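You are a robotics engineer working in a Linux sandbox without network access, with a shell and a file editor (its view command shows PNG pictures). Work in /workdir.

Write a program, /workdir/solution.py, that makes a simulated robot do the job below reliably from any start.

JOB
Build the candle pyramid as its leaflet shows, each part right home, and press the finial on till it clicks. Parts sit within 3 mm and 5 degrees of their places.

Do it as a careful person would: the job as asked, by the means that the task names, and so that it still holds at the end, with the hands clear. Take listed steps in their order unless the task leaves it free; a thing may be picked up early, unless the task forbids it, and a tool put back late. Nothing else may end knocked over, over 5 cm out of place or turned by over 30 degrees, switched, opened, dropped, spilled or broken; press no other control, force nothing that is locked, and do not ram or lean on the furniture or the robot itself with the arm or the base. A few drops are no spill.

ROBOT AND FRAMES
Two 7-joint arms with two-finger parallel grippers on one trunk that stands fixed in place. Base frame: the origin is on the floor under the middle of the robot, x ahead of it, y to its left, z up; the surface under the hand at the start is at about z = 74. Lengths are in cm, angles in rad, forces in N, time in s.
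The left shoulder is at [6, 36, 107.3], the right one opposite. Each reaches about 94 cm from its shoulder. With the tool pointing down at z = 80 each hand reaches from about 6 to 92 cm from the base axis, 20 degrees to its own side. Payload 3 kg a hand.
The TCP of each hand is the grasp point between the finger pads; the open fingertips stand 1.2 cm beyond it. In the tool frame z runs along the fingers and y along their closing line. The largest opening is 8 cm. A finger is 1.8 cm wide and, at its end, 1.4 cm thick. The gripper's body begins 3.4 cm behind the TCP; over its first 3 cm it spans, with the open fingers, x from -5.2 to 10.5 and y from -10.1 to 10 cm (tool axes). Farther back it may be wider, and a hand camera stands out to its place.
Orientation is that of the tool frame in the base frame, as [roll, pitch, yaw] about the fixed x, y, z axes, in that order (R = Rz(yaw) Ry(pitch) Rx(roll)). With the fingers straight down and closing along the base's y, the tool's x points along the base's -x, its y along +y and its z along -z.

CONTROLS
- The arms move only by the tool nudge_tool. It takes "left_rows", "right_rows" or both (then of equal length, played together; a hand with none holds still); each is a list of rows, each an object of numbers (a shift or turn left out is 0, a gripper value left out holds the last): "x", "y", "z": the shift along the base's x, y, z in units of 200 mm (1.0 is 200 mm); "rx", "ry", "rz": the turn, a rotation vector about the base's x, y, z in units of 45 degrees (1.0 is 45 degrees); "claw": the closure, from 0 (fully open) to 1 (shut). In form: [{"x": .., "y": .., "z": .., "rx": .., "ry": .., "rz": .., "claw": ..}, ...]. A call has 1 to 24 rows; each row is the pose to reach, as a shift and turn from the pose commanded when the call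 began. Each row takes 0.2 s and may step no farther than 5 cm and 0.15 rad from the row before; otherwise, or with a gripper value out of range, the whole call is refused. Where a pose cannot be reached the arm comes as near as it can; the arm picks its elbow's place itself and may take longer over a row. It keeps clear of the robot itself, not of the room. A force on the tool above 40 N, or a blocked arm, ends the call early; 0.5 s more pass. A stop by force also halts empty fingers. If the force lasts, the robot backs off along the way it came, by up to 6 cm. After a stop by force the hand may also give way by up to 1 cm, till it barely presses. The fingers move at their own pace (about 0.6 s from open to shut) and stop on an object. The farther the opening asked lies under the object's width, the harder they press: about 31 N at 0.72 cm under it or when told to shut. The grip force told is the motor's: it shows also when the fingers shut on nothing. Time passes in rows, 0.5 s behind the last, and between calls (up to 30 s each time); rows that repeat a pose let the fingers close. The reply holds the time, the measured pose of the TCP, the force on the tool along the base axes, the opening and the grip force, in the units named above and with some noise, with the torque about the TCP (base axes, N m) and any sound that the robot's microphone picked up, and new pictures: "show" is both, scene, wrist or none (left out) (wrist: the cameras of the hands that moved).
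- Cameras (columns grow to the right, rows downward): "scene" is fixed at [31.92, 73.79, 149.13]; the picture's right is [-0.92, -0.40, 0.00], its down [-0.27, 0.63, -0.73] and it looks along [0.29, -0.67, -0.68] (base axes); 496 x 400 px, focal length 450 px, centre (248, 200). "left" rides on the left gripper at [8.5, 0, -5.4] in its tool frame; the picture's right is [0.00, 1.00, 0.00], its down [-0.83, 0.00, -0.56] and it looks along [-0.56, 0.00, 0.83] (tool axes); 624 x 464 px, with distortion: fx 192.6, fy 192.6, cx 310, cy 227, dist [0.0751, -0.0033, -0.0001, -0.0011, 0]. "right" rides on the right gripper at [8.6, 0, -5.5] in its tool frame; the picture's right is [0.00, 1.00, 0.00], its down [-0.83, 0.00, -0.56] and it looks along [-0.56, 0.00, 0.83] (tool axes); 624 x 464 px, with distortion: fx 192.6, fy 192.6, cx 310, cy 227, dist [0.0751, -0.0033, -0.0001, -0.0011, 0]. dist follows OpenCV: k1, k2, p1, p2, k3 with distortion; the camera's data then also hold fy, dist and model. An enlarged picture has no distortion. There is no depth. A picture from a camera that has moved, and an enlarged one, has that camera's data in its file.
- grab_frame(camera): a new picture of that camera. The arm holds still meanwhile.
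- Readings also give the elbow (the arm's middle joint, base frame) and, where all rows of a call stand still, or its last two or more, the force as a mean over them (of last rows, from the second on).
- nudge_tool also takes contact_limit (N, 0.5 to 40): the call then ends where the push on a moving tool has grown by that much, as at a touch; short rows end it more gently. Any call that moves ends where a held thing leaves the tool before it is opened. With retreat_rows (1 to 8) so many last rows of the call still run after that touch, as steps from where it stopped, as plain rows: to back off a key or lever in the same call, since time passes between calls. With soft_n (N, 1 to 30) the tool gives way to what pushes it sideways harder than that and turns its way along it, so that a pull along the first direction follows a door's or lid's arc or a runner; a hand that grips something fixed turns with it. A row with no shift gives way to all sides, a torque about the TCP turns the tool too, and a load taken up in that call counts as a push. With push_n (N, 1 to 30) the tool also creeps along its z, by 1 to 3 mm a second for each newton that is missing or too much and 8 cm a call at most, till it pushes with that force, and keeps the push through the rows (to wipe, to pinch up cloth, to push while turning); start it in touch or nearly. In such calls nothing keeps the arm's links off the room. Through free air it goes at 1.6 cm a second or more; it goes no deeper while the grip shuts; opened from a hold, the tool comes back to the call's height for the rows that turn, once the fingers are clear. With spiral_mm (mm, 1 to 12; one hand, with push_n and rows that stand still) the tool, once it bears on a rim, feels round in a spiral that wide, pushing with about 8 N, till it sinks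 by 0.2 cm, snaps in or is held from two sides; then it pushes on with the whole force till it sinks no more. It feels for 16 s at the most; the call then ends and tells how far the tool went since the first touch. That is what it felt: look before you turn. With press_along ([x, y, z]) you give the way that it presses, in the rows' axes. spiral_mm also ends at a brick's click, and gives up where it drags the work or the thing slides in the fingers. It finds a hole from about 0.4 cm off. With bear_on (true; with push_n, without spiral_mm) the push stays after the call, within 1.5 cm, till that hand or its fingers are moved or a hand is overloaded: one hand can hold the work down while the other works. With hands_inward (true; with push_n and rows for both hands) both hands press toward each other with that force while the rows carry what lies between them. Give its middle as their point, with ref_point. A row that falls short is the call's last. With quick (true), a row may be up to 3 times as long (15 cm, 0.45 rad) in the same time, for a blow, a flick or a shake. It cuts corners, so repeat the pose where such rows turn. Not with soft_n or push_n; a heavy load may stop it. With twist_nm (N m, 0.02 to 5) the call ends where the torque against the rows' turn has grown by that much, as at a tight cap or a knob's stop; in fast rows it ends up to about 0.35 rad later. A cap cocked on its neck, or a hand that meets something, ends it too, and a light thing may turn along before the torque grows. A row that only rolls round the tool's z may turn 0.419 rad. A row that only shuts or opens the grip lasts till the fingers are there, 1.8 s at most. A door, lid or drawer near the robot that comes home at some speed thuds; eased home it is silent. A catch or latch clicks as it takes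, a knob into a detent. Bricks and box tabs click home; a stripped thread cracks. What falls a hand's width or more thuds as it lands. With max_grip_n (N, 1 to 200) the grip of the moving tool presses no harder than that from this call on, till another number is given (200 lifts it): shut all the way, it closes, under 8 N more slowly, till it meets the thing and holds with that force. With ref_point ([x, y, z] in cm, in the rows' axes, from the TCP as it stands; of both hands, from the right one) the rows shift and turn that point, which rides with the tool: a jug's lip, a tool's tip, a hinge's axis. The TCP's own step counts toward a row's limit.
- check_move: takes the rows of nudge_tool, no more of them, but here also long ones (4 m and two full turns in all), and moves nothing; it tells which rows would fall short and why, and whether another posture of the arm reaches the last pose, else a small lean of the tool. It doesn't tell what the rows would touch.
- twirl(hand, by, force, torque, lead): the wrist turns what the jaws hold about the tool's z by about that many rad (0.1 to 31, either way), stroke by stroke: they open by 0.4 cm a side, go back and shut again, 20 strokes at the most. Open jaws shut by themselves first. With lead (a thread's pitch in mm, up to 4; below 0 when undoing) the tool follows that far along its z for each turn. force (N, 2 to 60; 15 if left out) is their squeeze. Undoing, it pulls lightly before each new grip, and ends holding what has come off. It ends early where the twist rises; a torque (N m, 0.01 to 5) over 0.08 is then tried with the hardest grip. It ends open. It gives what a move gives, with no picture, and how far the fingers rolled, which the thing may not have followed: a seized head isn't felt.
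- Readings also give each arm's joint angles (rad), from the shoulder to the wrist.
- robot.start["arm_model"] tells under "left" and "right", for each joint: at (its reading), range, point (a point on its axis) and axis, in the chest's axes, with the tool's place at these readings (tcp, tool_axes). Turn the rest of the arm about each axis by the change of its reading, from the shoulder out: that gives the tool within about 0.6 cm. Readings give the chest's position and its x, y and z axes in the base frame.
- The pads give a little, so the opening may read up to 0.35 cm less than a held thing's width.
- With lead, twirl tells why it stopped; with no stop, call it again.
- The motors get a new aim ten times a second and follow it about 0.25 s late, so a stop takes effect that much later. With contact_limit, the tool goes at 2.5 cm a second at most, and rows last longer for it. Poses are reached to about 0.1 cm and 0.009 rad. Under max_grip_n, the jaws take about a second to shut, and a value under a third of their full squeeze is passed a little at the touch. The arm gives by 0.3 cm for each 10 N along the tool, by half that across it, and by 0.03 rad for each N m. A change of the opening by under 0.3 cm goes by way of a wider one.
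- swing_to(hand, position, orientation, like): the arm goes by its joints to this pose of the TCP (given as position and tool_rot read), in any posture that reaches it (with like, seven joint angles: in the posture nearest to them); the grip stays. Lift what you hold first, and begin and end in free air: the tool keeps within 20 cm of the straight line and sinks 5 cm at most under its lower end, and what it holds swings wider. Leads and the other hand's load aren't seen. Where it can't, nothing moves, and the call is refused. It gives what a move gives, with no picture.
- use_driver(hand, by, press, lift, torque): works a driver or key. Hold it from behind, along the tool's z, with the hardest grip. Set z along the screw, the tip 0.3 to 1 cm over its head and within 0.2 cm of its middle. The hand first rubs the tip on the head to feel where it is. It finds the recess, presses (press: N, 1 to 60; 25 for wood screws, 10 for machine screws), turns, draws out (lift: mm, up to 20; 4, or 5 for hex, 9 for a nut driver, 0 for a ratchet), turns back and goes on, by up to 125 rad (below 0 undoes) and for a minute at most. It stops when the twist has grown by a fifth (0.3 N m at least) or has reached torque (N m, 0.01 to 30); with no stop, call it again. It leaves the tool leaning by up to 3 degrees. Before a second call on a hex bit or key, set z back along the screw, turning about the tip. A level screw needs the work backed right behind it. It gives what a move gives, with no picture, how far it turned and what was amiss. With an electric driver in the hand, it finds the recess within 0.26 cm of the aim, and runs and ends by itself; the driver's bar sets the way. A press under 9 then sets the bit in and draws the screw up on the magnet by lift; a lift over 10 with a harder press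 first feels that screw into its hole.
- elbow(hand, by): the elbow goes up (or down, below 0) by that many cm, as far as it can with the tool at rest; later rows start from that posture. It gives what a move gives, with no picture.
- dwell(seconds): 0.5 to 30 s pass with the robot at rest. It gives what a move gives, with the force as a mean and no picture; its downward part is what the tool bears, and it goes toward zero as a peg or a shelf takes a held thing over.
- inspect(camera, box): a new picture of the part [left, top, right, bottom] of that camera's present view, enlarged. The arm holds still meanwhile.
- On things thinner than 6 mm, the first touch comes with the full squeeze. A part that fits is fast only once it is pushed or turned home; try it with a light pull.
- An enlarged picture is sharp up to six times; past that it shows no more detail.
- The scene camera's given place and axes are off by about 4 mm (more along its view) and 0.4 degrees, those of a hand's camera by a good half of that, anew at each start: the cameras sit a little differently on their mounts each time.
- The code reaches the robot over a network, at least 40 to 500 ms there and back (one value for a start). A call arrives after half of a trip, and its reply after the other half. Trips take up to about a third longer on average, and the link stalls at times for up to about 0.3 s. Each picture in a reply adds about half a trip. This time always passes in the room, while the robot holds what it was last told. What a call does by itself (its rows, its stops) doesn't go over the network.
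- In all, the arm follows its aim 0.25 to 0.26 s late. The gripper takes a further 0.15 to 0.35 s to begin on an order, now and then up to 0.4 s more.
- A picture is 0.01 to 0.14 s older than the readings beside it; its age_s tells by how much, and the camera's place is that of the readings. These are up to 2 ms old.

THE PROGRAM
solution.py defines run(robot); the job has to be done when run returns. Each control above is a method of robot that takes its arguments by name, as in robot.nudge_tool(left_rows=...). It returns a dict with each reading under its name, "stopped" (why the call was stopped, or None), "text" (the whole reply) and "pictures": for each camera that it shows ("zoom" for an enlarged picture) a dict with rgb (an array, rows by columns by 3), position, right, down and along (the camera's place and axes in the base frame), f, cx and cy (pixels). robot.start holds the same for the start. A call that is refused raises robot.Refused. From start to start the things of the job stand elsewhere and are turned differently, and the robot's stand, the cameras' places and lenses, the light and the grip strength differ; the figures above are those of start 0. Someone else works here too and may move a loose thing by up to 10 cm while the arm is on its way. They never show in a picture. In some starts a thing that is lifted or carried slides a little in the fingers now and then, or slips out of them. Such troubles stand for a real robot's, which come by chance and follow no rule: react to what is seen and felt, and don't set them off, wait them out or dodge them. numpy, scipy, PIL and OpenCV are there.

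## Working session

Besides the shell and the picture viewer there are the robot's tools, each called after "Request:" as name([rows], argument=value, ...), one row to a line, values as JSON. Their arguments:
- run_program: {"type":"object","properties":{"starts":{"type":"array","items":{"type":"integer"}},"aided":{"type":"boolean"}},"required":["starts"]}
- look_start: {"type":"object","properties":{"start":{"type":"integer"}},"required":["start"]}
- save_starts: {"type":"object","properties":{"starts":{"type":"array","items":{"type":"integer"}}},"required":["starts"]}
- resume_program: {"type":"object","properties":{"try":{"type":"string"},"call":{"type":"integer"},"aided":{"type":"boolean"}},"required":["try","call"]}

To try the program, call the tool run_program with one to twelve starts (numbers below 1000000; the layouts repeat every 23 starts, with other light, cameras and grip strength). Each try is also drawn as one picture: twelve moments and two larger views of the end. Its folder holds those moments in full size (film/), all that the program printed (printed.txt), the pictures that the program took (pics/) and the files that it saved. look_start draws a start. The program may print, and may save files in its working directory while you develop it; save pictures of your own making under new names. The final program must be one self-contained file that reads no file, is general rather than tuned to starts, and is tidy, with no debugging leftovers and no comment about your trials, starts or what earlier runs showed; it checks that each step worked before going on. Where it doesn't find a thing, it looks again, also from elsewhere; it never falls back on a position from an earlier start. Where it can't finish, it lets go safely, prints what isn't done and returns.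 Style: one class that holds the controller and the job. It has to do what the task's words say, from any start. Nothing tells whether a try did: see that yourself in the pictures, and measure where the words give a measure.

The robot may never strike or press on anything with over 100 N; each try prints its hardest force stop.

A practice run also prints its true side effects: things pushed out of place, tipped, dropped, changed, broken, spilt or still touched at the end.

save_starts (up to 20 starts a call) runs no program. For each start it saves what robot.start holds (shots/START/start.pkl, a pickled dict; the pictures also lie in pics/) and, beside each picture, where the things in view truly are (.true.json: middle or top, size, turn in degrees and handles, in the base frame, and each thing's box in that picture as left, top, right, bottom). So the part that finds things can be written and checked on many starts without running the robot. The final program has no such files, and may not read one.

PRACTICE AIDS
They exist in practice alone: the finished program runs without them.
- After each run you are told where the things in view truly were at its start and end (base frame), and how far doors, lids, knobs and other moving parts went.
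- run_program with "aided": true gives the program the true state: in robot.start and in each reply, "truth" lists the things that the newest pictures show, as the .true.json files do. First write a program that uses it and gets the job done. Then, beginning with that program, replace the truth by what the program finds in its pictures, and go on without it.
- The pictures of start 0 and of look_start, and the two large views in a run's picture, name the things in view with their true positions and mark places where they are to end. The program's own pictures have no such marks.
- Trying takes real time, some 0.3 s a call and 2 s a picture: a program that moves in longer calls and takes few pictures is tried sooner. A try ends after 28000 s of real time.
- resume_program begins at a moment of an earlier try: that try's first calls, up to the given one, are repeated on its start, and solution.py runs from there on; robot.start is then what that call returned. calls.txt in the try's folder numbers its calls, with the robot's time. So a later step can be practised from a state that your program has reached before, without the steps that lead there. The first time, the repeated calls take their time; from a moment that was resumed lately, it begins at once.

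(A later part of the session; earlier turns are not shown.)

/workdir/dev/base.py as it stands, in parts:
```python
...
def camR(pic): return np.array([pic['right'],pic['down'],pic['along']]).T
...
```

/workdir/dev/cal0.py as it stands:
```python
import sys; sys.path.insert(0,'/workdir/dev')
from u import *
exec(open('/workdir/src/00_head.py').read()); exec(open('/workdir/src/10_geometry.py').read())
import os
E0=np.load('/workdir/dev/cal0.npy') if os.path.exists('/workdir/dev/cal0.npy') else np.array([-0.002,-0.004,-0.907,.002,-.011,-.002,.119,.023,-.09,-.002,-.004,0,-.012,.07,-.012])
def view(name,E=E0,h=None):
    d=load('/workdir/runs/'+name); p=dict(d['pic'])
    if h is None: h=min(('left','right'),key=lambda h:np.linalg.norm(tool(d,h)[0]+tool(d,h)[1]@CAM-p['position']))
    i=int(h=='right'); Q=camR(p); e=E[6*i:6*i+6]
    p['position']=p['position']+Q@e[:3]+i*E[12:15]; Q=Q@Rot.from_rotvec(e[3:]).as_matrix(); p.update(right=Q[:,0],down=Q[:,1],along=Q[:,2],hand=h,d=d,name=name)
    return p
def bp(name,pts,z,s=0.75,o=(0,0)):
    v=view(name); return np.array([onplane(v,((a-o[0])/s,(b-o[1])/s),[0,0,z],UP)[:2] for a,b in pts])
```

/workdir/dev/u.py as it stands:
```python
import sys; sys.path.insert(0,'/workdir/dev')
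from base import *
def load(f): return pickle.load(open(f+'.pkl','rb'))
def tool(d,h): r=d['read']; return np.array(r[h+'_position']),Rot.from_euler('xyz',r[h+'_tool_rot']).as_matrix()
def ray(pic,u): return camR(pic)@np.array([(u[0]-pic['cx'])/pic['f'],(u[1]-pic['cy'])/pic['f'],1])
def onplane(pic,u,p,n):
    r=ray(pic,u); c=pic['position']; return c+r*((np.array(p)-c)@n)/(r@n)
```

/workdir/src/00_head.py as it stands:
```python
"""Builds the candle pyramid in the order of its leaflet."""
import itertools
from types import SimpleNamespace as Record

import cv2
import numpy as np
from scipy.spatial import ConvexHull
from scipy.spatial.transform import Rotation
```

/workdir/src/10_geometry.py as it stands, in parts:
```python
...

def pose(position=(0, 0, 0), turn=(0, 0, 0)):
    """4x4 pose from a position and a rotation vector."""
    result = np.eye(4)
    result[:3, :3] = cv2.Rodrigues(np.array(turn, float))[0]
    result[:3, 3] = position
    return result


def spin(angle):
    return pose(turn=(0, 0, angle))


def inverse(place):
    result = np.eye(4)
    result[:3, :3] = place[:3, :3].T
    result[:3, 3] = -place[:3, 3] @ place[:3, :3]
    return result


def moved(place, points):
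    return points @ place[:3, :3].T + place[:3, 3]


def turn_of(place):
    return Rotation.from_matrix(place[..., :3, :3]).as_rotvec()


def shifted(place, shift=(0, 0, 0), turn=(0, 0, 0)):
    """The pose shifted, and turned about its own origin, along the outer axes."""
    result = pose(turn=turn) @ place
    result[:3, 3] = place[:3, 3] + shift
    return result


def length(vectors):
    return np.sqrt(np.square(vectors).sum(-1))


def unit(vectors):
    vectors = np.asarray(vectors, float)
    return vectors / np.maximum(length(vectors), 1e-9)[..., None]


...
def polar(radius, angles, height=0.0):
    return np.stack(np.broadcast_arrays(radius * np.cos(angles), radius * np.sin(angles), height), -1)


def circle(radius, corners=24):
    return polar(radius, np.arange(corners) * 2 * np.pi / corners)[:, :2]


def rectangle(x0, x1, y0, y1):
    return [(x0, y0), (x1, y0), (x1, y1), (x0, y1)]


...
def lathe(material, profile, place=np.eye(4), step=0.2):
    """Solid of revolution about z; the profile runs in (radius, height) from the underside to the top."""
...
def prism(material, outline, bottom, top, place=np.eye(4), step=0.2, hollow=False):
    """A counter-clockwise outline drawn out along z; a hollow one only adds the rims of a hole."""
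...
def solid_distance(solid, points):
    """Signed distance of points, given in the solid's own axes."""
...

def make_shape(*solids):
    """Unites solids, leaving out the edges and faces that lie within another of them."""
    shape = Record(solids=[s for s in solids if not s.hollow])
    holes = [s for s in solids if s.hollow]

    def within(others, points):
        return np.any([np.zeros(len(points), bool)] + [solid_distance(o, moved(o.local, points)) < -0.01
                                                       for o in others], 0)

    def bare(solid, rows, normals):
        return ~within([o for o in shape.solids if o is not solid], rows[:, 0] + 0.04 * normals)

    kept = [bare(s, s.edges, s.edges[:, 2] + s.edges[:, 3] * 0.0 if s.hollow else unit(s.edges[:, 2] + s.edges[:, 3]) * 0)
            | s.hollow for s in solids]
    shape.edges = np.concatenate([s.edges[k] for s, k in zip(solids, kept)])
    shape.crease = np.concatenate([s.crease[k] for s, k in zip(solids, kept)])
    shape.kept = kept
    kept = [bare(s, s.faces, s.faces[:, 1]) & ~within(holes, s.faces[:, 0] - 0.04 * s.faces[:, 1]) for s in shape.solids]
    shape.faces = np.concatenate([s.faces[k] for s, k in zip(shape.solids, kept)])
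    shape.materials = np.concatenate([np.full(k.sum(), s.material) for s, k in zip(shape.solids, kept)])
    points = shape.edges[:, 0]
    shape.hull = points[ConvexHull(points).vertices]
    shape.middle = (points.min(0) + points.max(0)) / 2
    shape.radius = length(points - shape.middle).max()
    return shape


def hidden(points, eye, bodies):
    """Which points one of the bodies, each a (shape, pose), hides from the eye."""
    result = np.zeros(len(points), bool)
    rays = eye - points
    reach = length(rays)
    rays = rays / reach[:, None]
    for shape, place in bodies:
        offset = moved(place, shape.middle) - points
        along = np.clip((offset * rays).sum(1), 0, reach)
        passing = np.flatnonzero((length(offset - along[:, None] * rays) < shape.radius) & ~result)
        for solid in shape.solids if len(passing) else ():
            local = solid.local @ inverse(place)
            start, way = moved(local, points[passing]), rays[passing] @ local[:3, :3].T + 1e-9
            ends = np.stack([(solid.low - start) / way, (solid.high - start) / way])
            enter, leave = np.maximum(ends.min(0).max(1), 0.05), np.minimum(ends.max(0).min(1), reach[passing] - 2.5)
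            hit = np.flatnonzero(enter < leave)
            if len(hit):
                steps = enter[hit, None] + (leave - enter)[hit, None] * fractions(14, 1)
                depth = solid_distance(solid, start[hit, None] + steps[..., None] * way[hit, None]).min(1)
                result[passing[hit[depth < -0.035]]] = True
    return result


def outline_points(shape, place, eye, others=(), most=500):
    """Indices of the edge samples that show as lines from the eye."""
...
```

View /tmp/a.png

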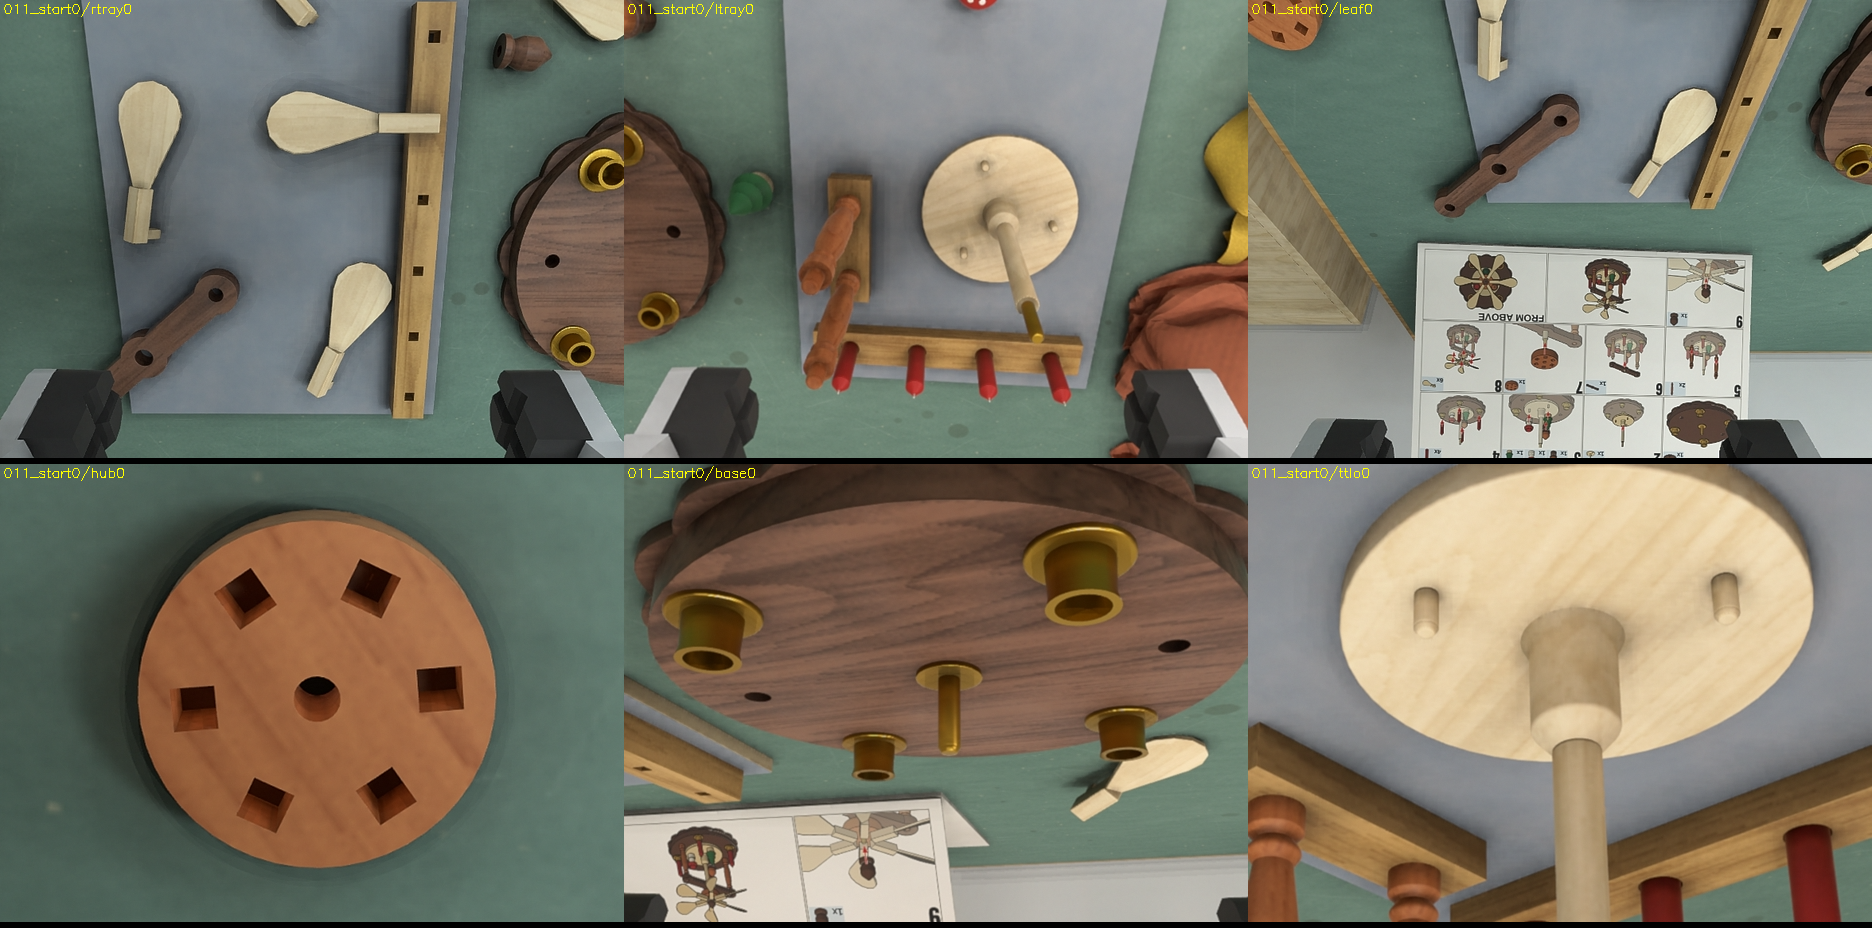

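```bash
cd /workdir; python3 - <<'E'
s=open('src/10_geometry.py').read()
a=s.index('def make_shape'); b=s.index('def hidden')
s=s[:a]+'''def make_shape(*solids):
    """Unites solids, leaving out the edges and faces that lie within another of them."""
    shape = Record(solids=[s for s in solids if not s.hollow])
    holes = [s for s in solids if s.hollow]

    def outside(others, points):
        return np.all([np.ones(len(points), bool)] + [solid_distance(o, moved(o.local, points)) > 0 for o in others], 0)

    def rest(solid):
        return [] if solid.hollow else [o for o in shape.solids if o is not solid]

    kept = np.concatenate([outside(rest(s), s.edges[:, 0] - 0.06 * unit(s.edges[:, 2] + s.edges[:, 3])) for s in solids])
    shape.kept = kept
    shape.edges = np.concatenate([s.edges for s in solids])[kept]
    shape.crease = np.concatenate([s.crease for s in solids])[kept]
    kept = np.concatenate([outside(rest(s), s.faces[:, 0] + 0.05 * s.faces[:, 1])
                           & outside(holes, s.faces[:, 0] - 0.05 * s.faces[:, 1]) for s in shape.solids])
    shape.faces = np.concatenate([s.faces for s in shape.solids])[kept]
    shape.materials = np.concatenate([np.full(len(s.faces), s.material) for s in shape.solids])[kept]
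    points = shape.edges[:, 0]
    shape.hull = points[ConvexHull(points).vertices]
    shape.middle = (points.min(0) + points.max(0)) / 2
    shape.radius = length(points - shape.middle).max()
    return shape


'''+s[b:]
open('src/10_geometry.py','w').write(s)
E
cat > src/30_edges.py <<'E'
# ---------------------------------------------------------------- fitting a shape to pictures
def pixels_of(view, points):
    """Image coordinates and depths of points in a view."""
    local = (points - view.place[:3, 3]) @ view.place[:3, :3]
    depth = np.maximum(local[..., 2], 0.5)
    return view.f * local[..., :2] / depth[..., None] + view.centre, depth


def in_picture(view, pixels, border=2):
    return np.all((pixels >= border) & (pixels <= np.array(view.rgb.shape[1::-1]) - 1 - border), -1)


def sampled(image, pixels):
    flat = pixels.reshape(-1, pixels.shape[-2], 2).astype(np.float32)
    values = cv2.remap(image, flat, None, cv2.INTER_LINEAR, borderMode=cv2.BORDER_REPLICATE)
    return values.reshape(pixels.shape[:-1] + image.shape[2:])


def edge_matches(view, shape, place, index, reach):
    """The strongest picture edges within reach (cm) across each of the shape's edge samples."""
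    points = moved(place, shape.edges[index, 0])
    pixels, depth = pixels_of(view, points)
    along = pixels_of(view, points + 0.01 * shape.edges[index, 1] @ place[:3, :3].T)[0] - pixels
    good = in_picture(view, pixels, 4) & (length(along) * depth / view.f > 0.0025)
    if good.sum() < 6:
        return None
    points, pixels, along, cell = points[good], pixels[good], unit(along[good]), depth[good] / view.f
    across = along[:, ::-1] * [-1, 1]
    stride = max(1.0, reach / np.median(cell) / 24)
    count = int(reach / np.median(cell) / stride) + 4
    offsets = np.arange(-count, count + 1) * stride
    line = pixels[:, None] + offsets[:, None] * across[:, None]
    tones = np.mean([sampled(view.smooth, line + k * 1.5 * along[:, None]) for k in (-1, 0, 1)], 0)
    slope = length(tones[:, 2:] - tones[:, :-2])
    before, peak, after = slope[:, :-2], slope[:, 1:-1], slope[:, 2:]
    strength = peak / (tones[:, 2:-2].mean(-1) + 40) * ((peak > before) & (peak >= after))
    found = offsets[2:-2] + stride * 0.5 * (before - after) / np.minimum(before + after - 2 * peak, -1e-6)
    best = np.argsort(-strength, 1)[:, :5]
    strength, found = np.take_along_axis(strength, best, 1), np.take_along_axis(found, best, 1)
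    normals = np.c_[across, -((pixels - view.centre) * across).sum(1) / view.f] @ view.place[:3, :3].T
    return Record(points=points, normals=normals, offsets=found * cell[:, None], cell=cell, index=index[good],
                  weights=strength ** 2 / (strength ** 2 + 0.09 ** 2))


def nearest_edges(matches, expected, spread):
    """Soft choice of each sample's edge around the expected offset, as (offset, weight)."""
    spread = np.maximum(spread, 0.7 * matches.cell)
    likely = matches.weights * np.exp(-0.5 * ((matches.offsets - expected[:, None]) / spread[:, None]) ** 2)
    sharp = likely ** 2
    offset = (sharp * matches.offsets).sum(1) / np.maximum(sharp.sum(1), 1e-12)
    return offset, likely.max(1) ** 2 / (likely.max(1) + 0.1) / (spread / 0.02) ** 2


def joined(records):
    return Record(**{key: np.concatenate([vars(r)[key] for r in records]) for key in vars(records[0])})


def pose_rates(matches, origin):
    """How each sample moves across its edge when the shape shifts, or turns about the origin."""
    return np.c_[matches.normals, np.cross(matches.points - origin, matches.normals)]


def solve_matches(matches, rates, stiffness, drift, first, last):
    """The step that best lays the samples on their edges, held back by a prior."""
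    step = np.zeros(rates.shape[1])
    for spread in np.geomspace(first, last, 6):
        offset, weight = nearest_edges(matches, rates @ step, spread)
        weighted = rates.T * weight / 0.06 ** 2
        firmness = weighted @ rates + stiffness
        step = np.linalg.solve(firmness, weighted @ offset - stiffness @ drift)
    return step, firmness


def fit_shape(shape, start, views, others, reach, spreads, axes=np.eye(3)):
    """Refines a pose on the views' edges. spreads: how far its middle may shift along and turn about the axes."""
    basis = np.kron(np.eye(2), axes)
    stiffness = basis @ np.diag(1 / np.square(spreads)) @ basis.T
    centring = pose(shape.middle)
    first = middle = start @ centring
    place, fine = start, False
    for attempt in itertools.count():
        if attempt == 0 or fine:
            shown = [outline_points(shape, place, v.place[:3, 3], [*others, *v.hands]) for v in views]
        found = [edge_matches(v, shape, place, index, reach) for v, index in zip(views, shown)]
        if not any(found):
            return Record(place=start, quality=0.0, qualities=[0.0] * len(views), doubt=np.inf)
        matches = joined([m for m in found if m])
        rates = pose_rates(matches, middle[:3, 3])
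        drift = np.r_[middle[:3, 3] - first[:3, 3], turn_of(middle @ inverse(first))]
        step, firmness = solve_matches(matches, rates, stiffness, drift, reach / 2, max(reach / 6, 0.015))
        origin, middle = middle[:3, 3], shifted(middle, step[:3], step[3:])
        place = middle @ inverse(centring)
        if fine:
            break
        fine, reach = reach < 0.2, reach / 1.8

    def quality(m):
        miss = np.abs(m.offsets - (pose_rates(m, origin) @ step)[:, None])
        return (m.weights * np.exp(-0.5 * (miss / np.maximum(0.035, 0.9 * m.cell[:, None])) ** 2)).max(1).mean()

    return Record(place=place, quality=quality(matches), qualities=[quality(m) if m else 0.0 for m in found],
                  doubt=np.sqrt(np.linalg.eigvalsh(np.linalg.inv(firmness)[:3, :3]).max()), found=found)


E
cat > dev/mfit.py <<'E'
exec(open('/workdir/dev/cal0.py').read()); exec(open('/workdir/src/30_edges.py').read())
PALE,OAK,WALNUT,CHERRY,RED,FIR,BRASS,WHITE,FELT,TABLE,DARK=range(11)
def V(name,E=E0,h=None,hands=False):
    p=view(name,E,h); T=np.eye(4); T[:3,:3]=Rot.from_matrix(camR(p)).as_matrix(); T[:3,3]=p['position']
    v=Record(place=T,f=p['f'],centre=np.array([p['cx'],p['cy']]),rgb=p['rgb'],smooth=cv2.GaussianBlur(p['rgb'].astype(np.float32),(0,0),0.8),hands=[],name=name,hand=p['hand'],d=p['d'])
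    for hh in('left','right'):
        q,R=tool(p['d'],hh); H=np.eye(4);H[:3,:3]=R;H[:3,3]=q; w=p['d']['read'][hh+'_width']/2
        v.hands+=[(FING,H@pose((0,w,0))),(FING,H@spin(np.pi)@pose((0,w,0)))]
    return v
SIDE=pose(turn=np.full(3,2*np.pi/3/np.sqrt(3)))
FING=make_shape(prism(DARK,[(-.1,1.35),(-.1,-.7),(0.8,-2.2),(0.8,-3.5),(2.6,-3.5),(2.6,-2.0),(1.6,-.4),(1.6,1.35)],-1.1,1.1,SIDE))
def draw(v,shape,place,others=(),s=1):
    im=np.ascontiguousarray(cv2.resize(v.rgb[:,:,::-1],None,fx=s,fy=s,interpolation=cv2.INTER_CUBIC))
    i=outline_points(shape,place,v.place[:3,3],[*others,*v.hands],900); u,_=pixels_of(v,moved(place,shape.edges[i,0]))
    for a in (u+.5)*s-.5:
        if abs(a).max()<5000: cv2.circle(im,(int(a[0]*16),int(a[1]*16)),14,(255,255,0),-1,cv2.LINE_AA,4)
    return im
def sheet(ims,cols,f='/tmp/a.png',w=468):
    o=[]
    for im in ims:
        h=int(w*464/624); s=min(w/im.shape[1],h/im.shape[0]); im=cv2.resize(im,None,fx=s,fy=s,interpolation=cv2.INTER_AREA); c=np.zeros((h,w,3),np.uint8); c[:im.shape[0],:im.shape[1]]=im[:h,:w]; o.append(c)
    while len(o)%cols:o.append(o[0]*0)
    cv2.imwrite(f,np.vstack([np.hstack(o[i:i+cols]) for i in range(0,len(o),cols)]))
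def mfit(build,x0,insts,sig=0.15,reaches=(0.5,0.35,0.25,0.15,0.12,0.1),show=None):
    """insts: list of [place,views,spreads,others]"""
    x0=np.array(x0,float); x=x0.copy(); n=len(x); first=[i[0].copy() for i in insts]
    for it,reach in enumerate(reaches):
        sh=make_shape(*build(x)); E=np.concatenate([s.edges for s in build(x)])[:,0]; dE=[]
        for k in range(n):
            for eps in(1e-5,-1e-5):
                y=x.copy();y[k]+=eps; F=np.concatenate([s.edges for s in build(y)])[:,0]
                if F.shape==E.shape: break
            dE.append(((F-E)/eps)[sh.kept])
        dE=np.array(dE); Ms=[];Js=[]; N=n+6*len(insts); st=np.r_[1/np.broadcast_to(sig,n)**2,np.concatenate([1/np.square(i[2]) for i in insts])]; dr=[x-x0]
        for j,I in enumerate(insts):
            if it==0: I[0]=fit_shape(sh,I[0],I[1],I[3],0.7,I[2]).place
            dr+=[I[0][:3,3]-first[j][:3,3],turn_of(I[0]@inverse(first[j]))]
            for v in I[1]:
                m=edge_matches(v,sh,I[0],outline_points(sh,I[0],v.place[:3,3],[*I[3],*v.hands],1500),reach)
                if m is None: continue
                J=np.zeros((len(m.cell),N)); J[:,:n]=np.einsum('kpi,pi->pk',dE[:,m.index],m.normals@I[0][:3,:3]); J[:,n+6*j:n+6*j+6]=pose_rates(m,I[0][:3,3]); Ms.append(m);Js.append(J)
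        step,H=solve_matches(joined(Ms),np.vstack(Js),np.diag(st),np.concatenate(dr),reach/2,max(reach/6,.015))
        x+=step[:n]
        for j,I in enumerate(insts): I[0]=shifted(I[0],step[n+6*j:n+6*j+3],step[n+6*j+3:n+6*j+6])
    sh=make_shape(*build(x)); print('x',x.round(3).tolist()); sd=np.sqrt(np.diag(np.linalg.inv(H))[:n]); print(' weak',[(k,round(s,2)) for k,s in enumerate(sd.tolist()) if s>0.04])
    ims=[]
    for I in insts:
        r=fit_shape(sh,I[0],I[1],I[3],0.15,I[2]); print(' pose',I[0][:3,3].round(3),np.degrees(Rot.from_matrix(I[0][:3,:3]).as_euler('xyz')).round(1),np.round(r.qualities,2))
        ims+=[draw(v,sh,I[0],I[3]) for v in I[1]]
    return x,sh,ims
def P(x,y,z,yaw=0,roll=0,pitch=0):
    T=np.eye(4);T[:3,3]=x,y,z;T[:3,:3]=Rot.from_euler('xyz',np.radians([roll,pitch,yaw])).as_matrix();return T
FLAT=[1,1,.003,.002,.002,.2]
def pairs(x): return [tuple(p) for p in np.reshape(x,(-1,2))]
r='011_start0/'
E
cat > /tmp/m.py <<'E'
exec(open('/workdir/dev/mfit.py').read())
def base(x):
    R,H,rc,fr,fh,cr,lr,ch,ir,ph,hr,wr,wh,pr,pt=x
    S=[lathe(WALNUT,[(0,.8),(R,.8),(R,H),(0,H)],step=.4)]
    for a in np.pi/4+np.arange(4)*np.pi/2:
        T=pose(polar(rc,a,H))
        S+=[lathe(BRASS,[(0,0),(fr,0),(fr,fh),(0,fh)],T),lathe(BRASS,[(0,fh),(cr,fh),(cr,ch-.3),(lr,ch),(ir,ch),(ir,.3),(0,.3)],T)]
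    S+=[prism(DARK,circle(hr),0,H,pose((s*ph,0,0)),hollow=True) for s in(1,-1)]
    S+=[lathe(BRASS,[(0,H),(wr,H),(wr,H+wh),(0,H+wh)]),lathe(BRASS,[(0,H+wh),(pr,H+wh),(pr,pt-.12),(pr-.1,pt),(0,pt)])]
    return S
names=['009_start0/cal_l%d'%i for i in range(7)]+['009_start0/cal_r%d'%i for i in range(6)]+[r+'base0',r+'cup0']
I=[[P(66,10,74,-90),[V(n) for n in names],FLAT,[]]]
x,sh,ims=mfit(base,[10,2.2,8.2,1.5,.12,.95,1.0,1.7,.75,7.8,.5,1.2,.12,.3,5.2],I,0.2,(0.6,.5,.4,.3,.2,.15,.1))
sheet([ims[i] for i in (0,3,9,11,13,14)],3,w=624)
E
time python3 /tmp/m.py
```

```text
x [10.299, 2.185, 8.403, 1.457, 0.179, 0.852, 1.048, 1.836, 0.525, 7.806, 0.52, 1.194, 0.191, 0.391, 5.14]
 weak []
 pose [65.919 10.121 74.   ] [ -0.1   0.  -90. ] [0.37 0.37 0.35 0.35 0.42 0.42 0.39 0.43 0.39 0.39 0.39 0.4  0.42 0.41
 0.41]
real	0m5.375s
user	0m6.153s
sys	0m0.134s
```

View /tmp/a.png

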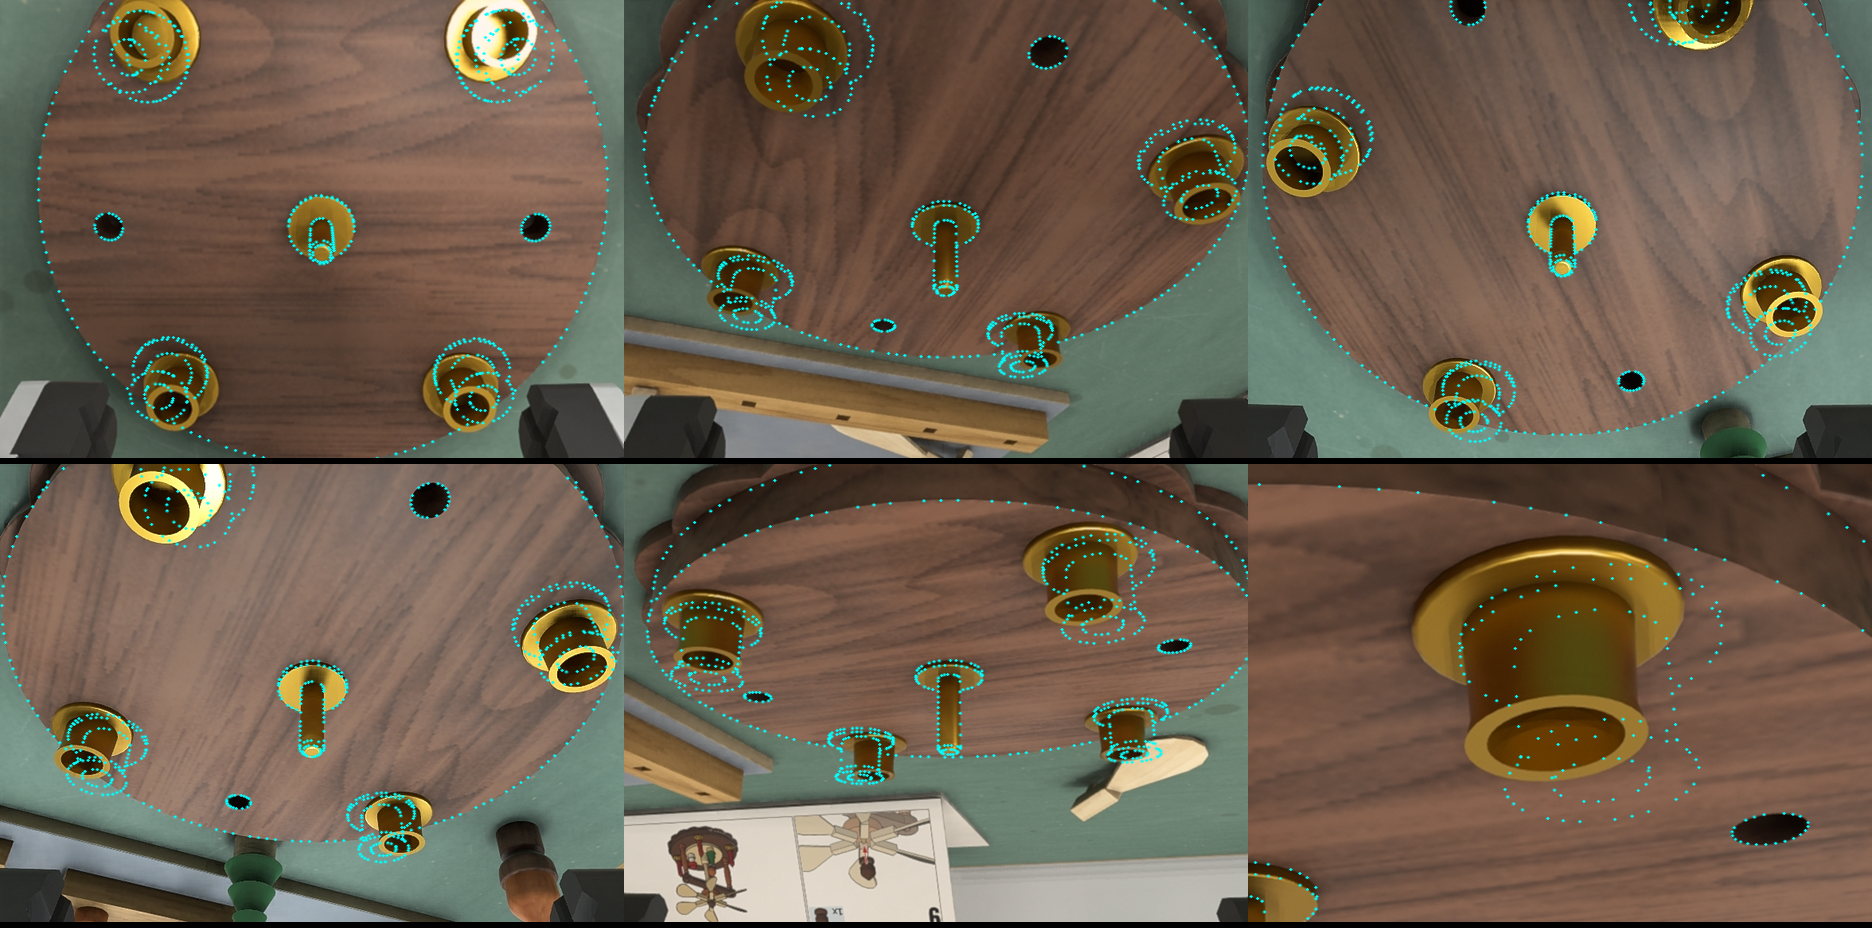

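```bash
cd /workdir; cat > /tmp/m.py <<'E'
exec(open('/workdir/dev/mfit.py').read())
def base(x):
    R,H,cx,cy,fr,fh,cr,lr,ch,ir,ph,hr,wr,wh,pr,pt,lo=x
    S=[lathe(WALNUT,[(0,lo),(R,lo),(R,H),(0,H)],step=.4)]
    for a,b in itertools.product((1,-1),(1,-1)):
        T=pose((a*cx,b*cy,H))
        S+=[lathe(BRASS,[(0,0),(fr,0),(fr,fh),(0,fh)],T),lathe(BRASS,[(0,fh),(cr,fh),(cr,ch-.3),(lr,ch),(ir,ch),(ir,.3),(0,.3)],T)]
    S+=[prism(DARK,circle(hr),0,H,pose((s*ph,0,0)),hollow=True) for s in(1,-1)]
    S+=[lathe(BRASS,[(0,H),(wr,H),(wr,H+wh),(0,H+wh)]),lathe(BRASS,[(0,H+wh),(pr,H+wh),(pr,pt-.12),(pr-.1,pt),(0,pt)])]
    return S
names=['009_start0/cal_l%d'%i for i in range(7)]+['009_start0/cal_r%d'%i for i in range(6)]+[r+'base0',r+'cup0']
I=[[P(66,10,74,-90),[V(n) for n in names],FLAT,[]]]
x,sh,ims=mfit(base,[10.3,2.2,5.6,6.7,1.5,.15,.95,1.0,1.7,.75,7.8,.52,1.2,.18,.35,5.2,.8],I,0.2,(0.6,.5,.4,.3,.2,.15,.1))
out=[ims[i] for i in (9,14)]
def lat(x): return [lathe(PALE,[(0,0),(x[0],0)]+pairs(x[1:-1])+[(0,x[-1])])]
def lat2(x): return [lathe(PALE,[(0,0),(x[0],0)]+pairs(x[1:])+[(0,x[-1])])]
def tree(x):
    a,h,r1,n1,h1,r2,n2,h2,r3,top=x
    return [lathe(PALE,[(0,0),(a,0),(a,h),(r1,h),(n1,h1),(r2,h1),(n2,h2),(r3,h2),(0.04,top),(0,top)])]
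print('tree');x,sh,ims=mfit(tree,[1.1,1.5,1.5,.75,2.9,1.2,.55,4.2,.85,6.0],[[P(63.1,23.9,74),[V(r+f'tree{i}') for i in range(3)],FLAT,[]]]); out+=ims[1:2]
print('toad');x,sh,ims=mfit(lat2,[1.1,1.1,1.45,.9,1.6,.75,2.9,1.45,2.9,1.45,3.4,1.15,4.1,.55,4.55],[[P(49.3,40,74.9),[V(r+f'toad{i}') for i in range(3)],FLAT,[]]]); out+=ims[1:2]
print('acorn');x,sh,ims=mfit(lat2,[1.1,1.1,1.45,.7,1.8,1.4,2.3,1.4,2.9,1.25,3.0,1.25,4.0,.8,4.6,.08,5.2],[[P(51.1,17.4,74),[V(r+f'acorn{i}') for i in range(3)],FLAT,[]]]); out+=ims[1:2]
def fin(x): return [lathe(PALE,[(0,1.5),(x[0],1.5),(x[0],0),(x[1],0)]+pairs(x[2:])+[(0,x[-1])])]
v=V(r+'fin0'); A,B=bp(r+'fin0',[(1090,518),(1302,572)],75.1,o=(936,348)); d=B-A; print(length(d))
print('fin');x,sh,ims=mfit(fin,[.36,1.1,1.1,.5,.8,.8,1.15,1.55,1.15,2.4,.7,2.9,.15,3.4],[[P(*A,75.1,np.degrees(np.arctan2(d[1],d[0])),0,90),[V(r+f'fin{i}') for i in range(3)],[.5,.5,.5,.2,.2,.2],[]]]); out+=ims
def hub(x):
    R,H,hr,rr,s=x
    return [lathe(CHERRY,[(hr,0),(R,0),(R,H),(hr,H),(hr,0.01)])]+[prism(DARK,rectangle(rr-s,rr+s,-s,s),.5,H,spin(k*np.pi/3),hollow=True) for k in range(6)]
print('hub');x,sh,ims=mfit(hub,[2.9,1.8,.36,2.0,.36],[[P(60.1,-41.6,74,46),[V(r+f'hub{i}') for i in range(3)],FLAT,[]]]); out+=ims[1:2]
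def bar(x):
    L,re,rc,w,H,he,hc=x
    return [prism(WALNUT,rectangle(-L,L,-w,w),0,H),prism(WALNUT,circle(rc),0,H),prism(DARK,circle(hc),0,H,hollow=True)]+[q for s in(1,-1) for q in(prism(WALNUT,circle(re),0,H,pose((s*L,0,0))),prism(DARK,circle(he),0,H,pose((s*L,0,0)),hollow=True))]
print('bar');x,sh,ims=mfit(bar,[7.8,1.55,1.75,1.1,1.4,.55,.65],[[P(73.8,-27.8,74.9,132),[V(r+f'bar{i}') for i in range(3)],[1,1,.1,.02,.02,.2],[]]]); out+=ims[1:2]
def tt(x):
    R,H,fr,fh,br,bh,bh2,sr,sh,pr,top,rp,gr,gh=x
    return [lathe(PALE,[(0,0),(R,0),(R,H),(0,H)],step=.3),lathe(PALE,[(0,H),(fr,H),(br,fh),(br,bh),(sr,bh2),(0,bh2)]),lathe(PALE,[(0,bh2),(sr,bh2),(sr,sh),(0,sh)]),lathe(BRASS,[(0,sh),(pr,sh),(pr,top-.12),(pr-.08,top),(0,top)])]+[lathe(PALE,[(0,H),(gr,H),(gr,gh-.12),(gr-.08,gh),(0,gh)],pose(polar(rp,k*2*np.pi/3)),.12) for k in range(3)]
v=V(r+'ltray0'); A=bp(r+'ltray0',[(986,164)],75.6,s=1,o=(624,0))[0]-[64.7,42.2]; print(length(A),np.degrees(np.arctan2(A[1],A[0])))
print('tt');x,sh,ims=mfit(tt,[5.8,.7,1.25,1.1,1.05,3.5,4.1,.55,14,.3,17,3.8,.28,1.8],[[P(64.7,42.2,74.9,np.degrees(np.arctan2(A[1],A[0]))),[V(r+n) for n in('ttlo0','ttlo1','tthi0','tthi1','ltray0','ltray1')],FLAT,[]]],.2); out+=ims[0:3:2]
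sheet(out,4)
E
time python3 /tmp/m.py
```

```text
x [10.3, 2.183, 5.534, 6.594, 1.476, 0.17, 0.929, 0.979, 1.601, 0.725, 7.807, 0.52, 1.196, 0.192, 0.391, 5.138, 0.694]
 weak []
 pose [65.921 10.123 74.   ] [ -0.1   0.  -90. ] [0.74 0.7  0.68 0.74 0.78 0.82 0.72 0.81 0.8  0.76 0.86 0.83 0.84 0.77
 0.88]
tree
x [1.099, 1.578, 1.49, 0.705, 2.877, 1.195, 0.496, 4.176, 0.843, 5.988]
 weak [(3, 0.04)]
 pose [63.054 24.017 74.   ] [-0.  0.  1.] [0.57 0.82 0.85]
toad
x [1.1, 1.095, 1.503, 0.945, 1.455, 0.71, 2.893, 1.359, 3.037, 1.451, 3.101, 1.16, 4.069, 0.56, 4.485]
 weak [(5, 0.05), (6, 0.15), (7, 0.1), (8, 0.06), (13, 0.07), (14, 0.04)]
 pose [49.256 40.104 74.9  ] [ 0.  -0.   2.5] [0.57 0.62 0.63]
acorn
x [1.1, 1.079, 1.378, 0.7, 1.8, 1.381, 2.159, 1.351, 2.823, 1.219, 2.8, 1.229, 3.886, 0.785, 4.559, 0.106, 5.282]
 weak [(3, 0.15), (4, 0.15), (13, 0.08), (14, 0.1)]
 pose [51.005 17.526 74.   ] [-0.  -0.   2.4] [0.61 0.64 0.64]
3.3717063956059623
fin
x [0.386, 1.097, 1.086, 0.426, 0.805, 0.701, 1.109, 1.501, 1.076, 2.407, 0.682, 2.879, 0.178, 3.407]
 weak [(7, 0.09), (10, 0.1), (11, 0.11), (12, 0.05)]
 pose [51.698 -2.695 75.092] [  96.    89.3 -178.8] [0.69 0.79 0.68]
hub
x [2.895, 1.797, 0.374, 2.001, 0.36]
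 weak []
 pose [ 59.996 -41.465  74.   ] [ 0.  -0.  46.1] [0.88 0.88 0.82]
bar
x [7.824, 1.594, 1.794, 1.191, 1.353, 0.553, 0.703]
 weak []
 pose [ 73.843 -27.778  74.884] [ 1.000e-01 -1.000e-01  1.322e+02] [0.78 0.89 0.79]
4.013829608423635 -165.18263382597922
tt
x [5.782, 0.765, 1.292, 1.118, 1.099, 3.39, 4.004, 0.601, 14.079, 0.328, 16.972, 4.001, 0.298, 1.892]
 weak [(3, 0.09)]
 pose [64.607 42.31  74.9  ] [-0.000e+00 -1.000e-01 -1.617e+02] [0.7  0.68 0.77 0.73 0.53 0.58]
real	0m12.669s
user	0m14.030s
sys	0m0.197s
```

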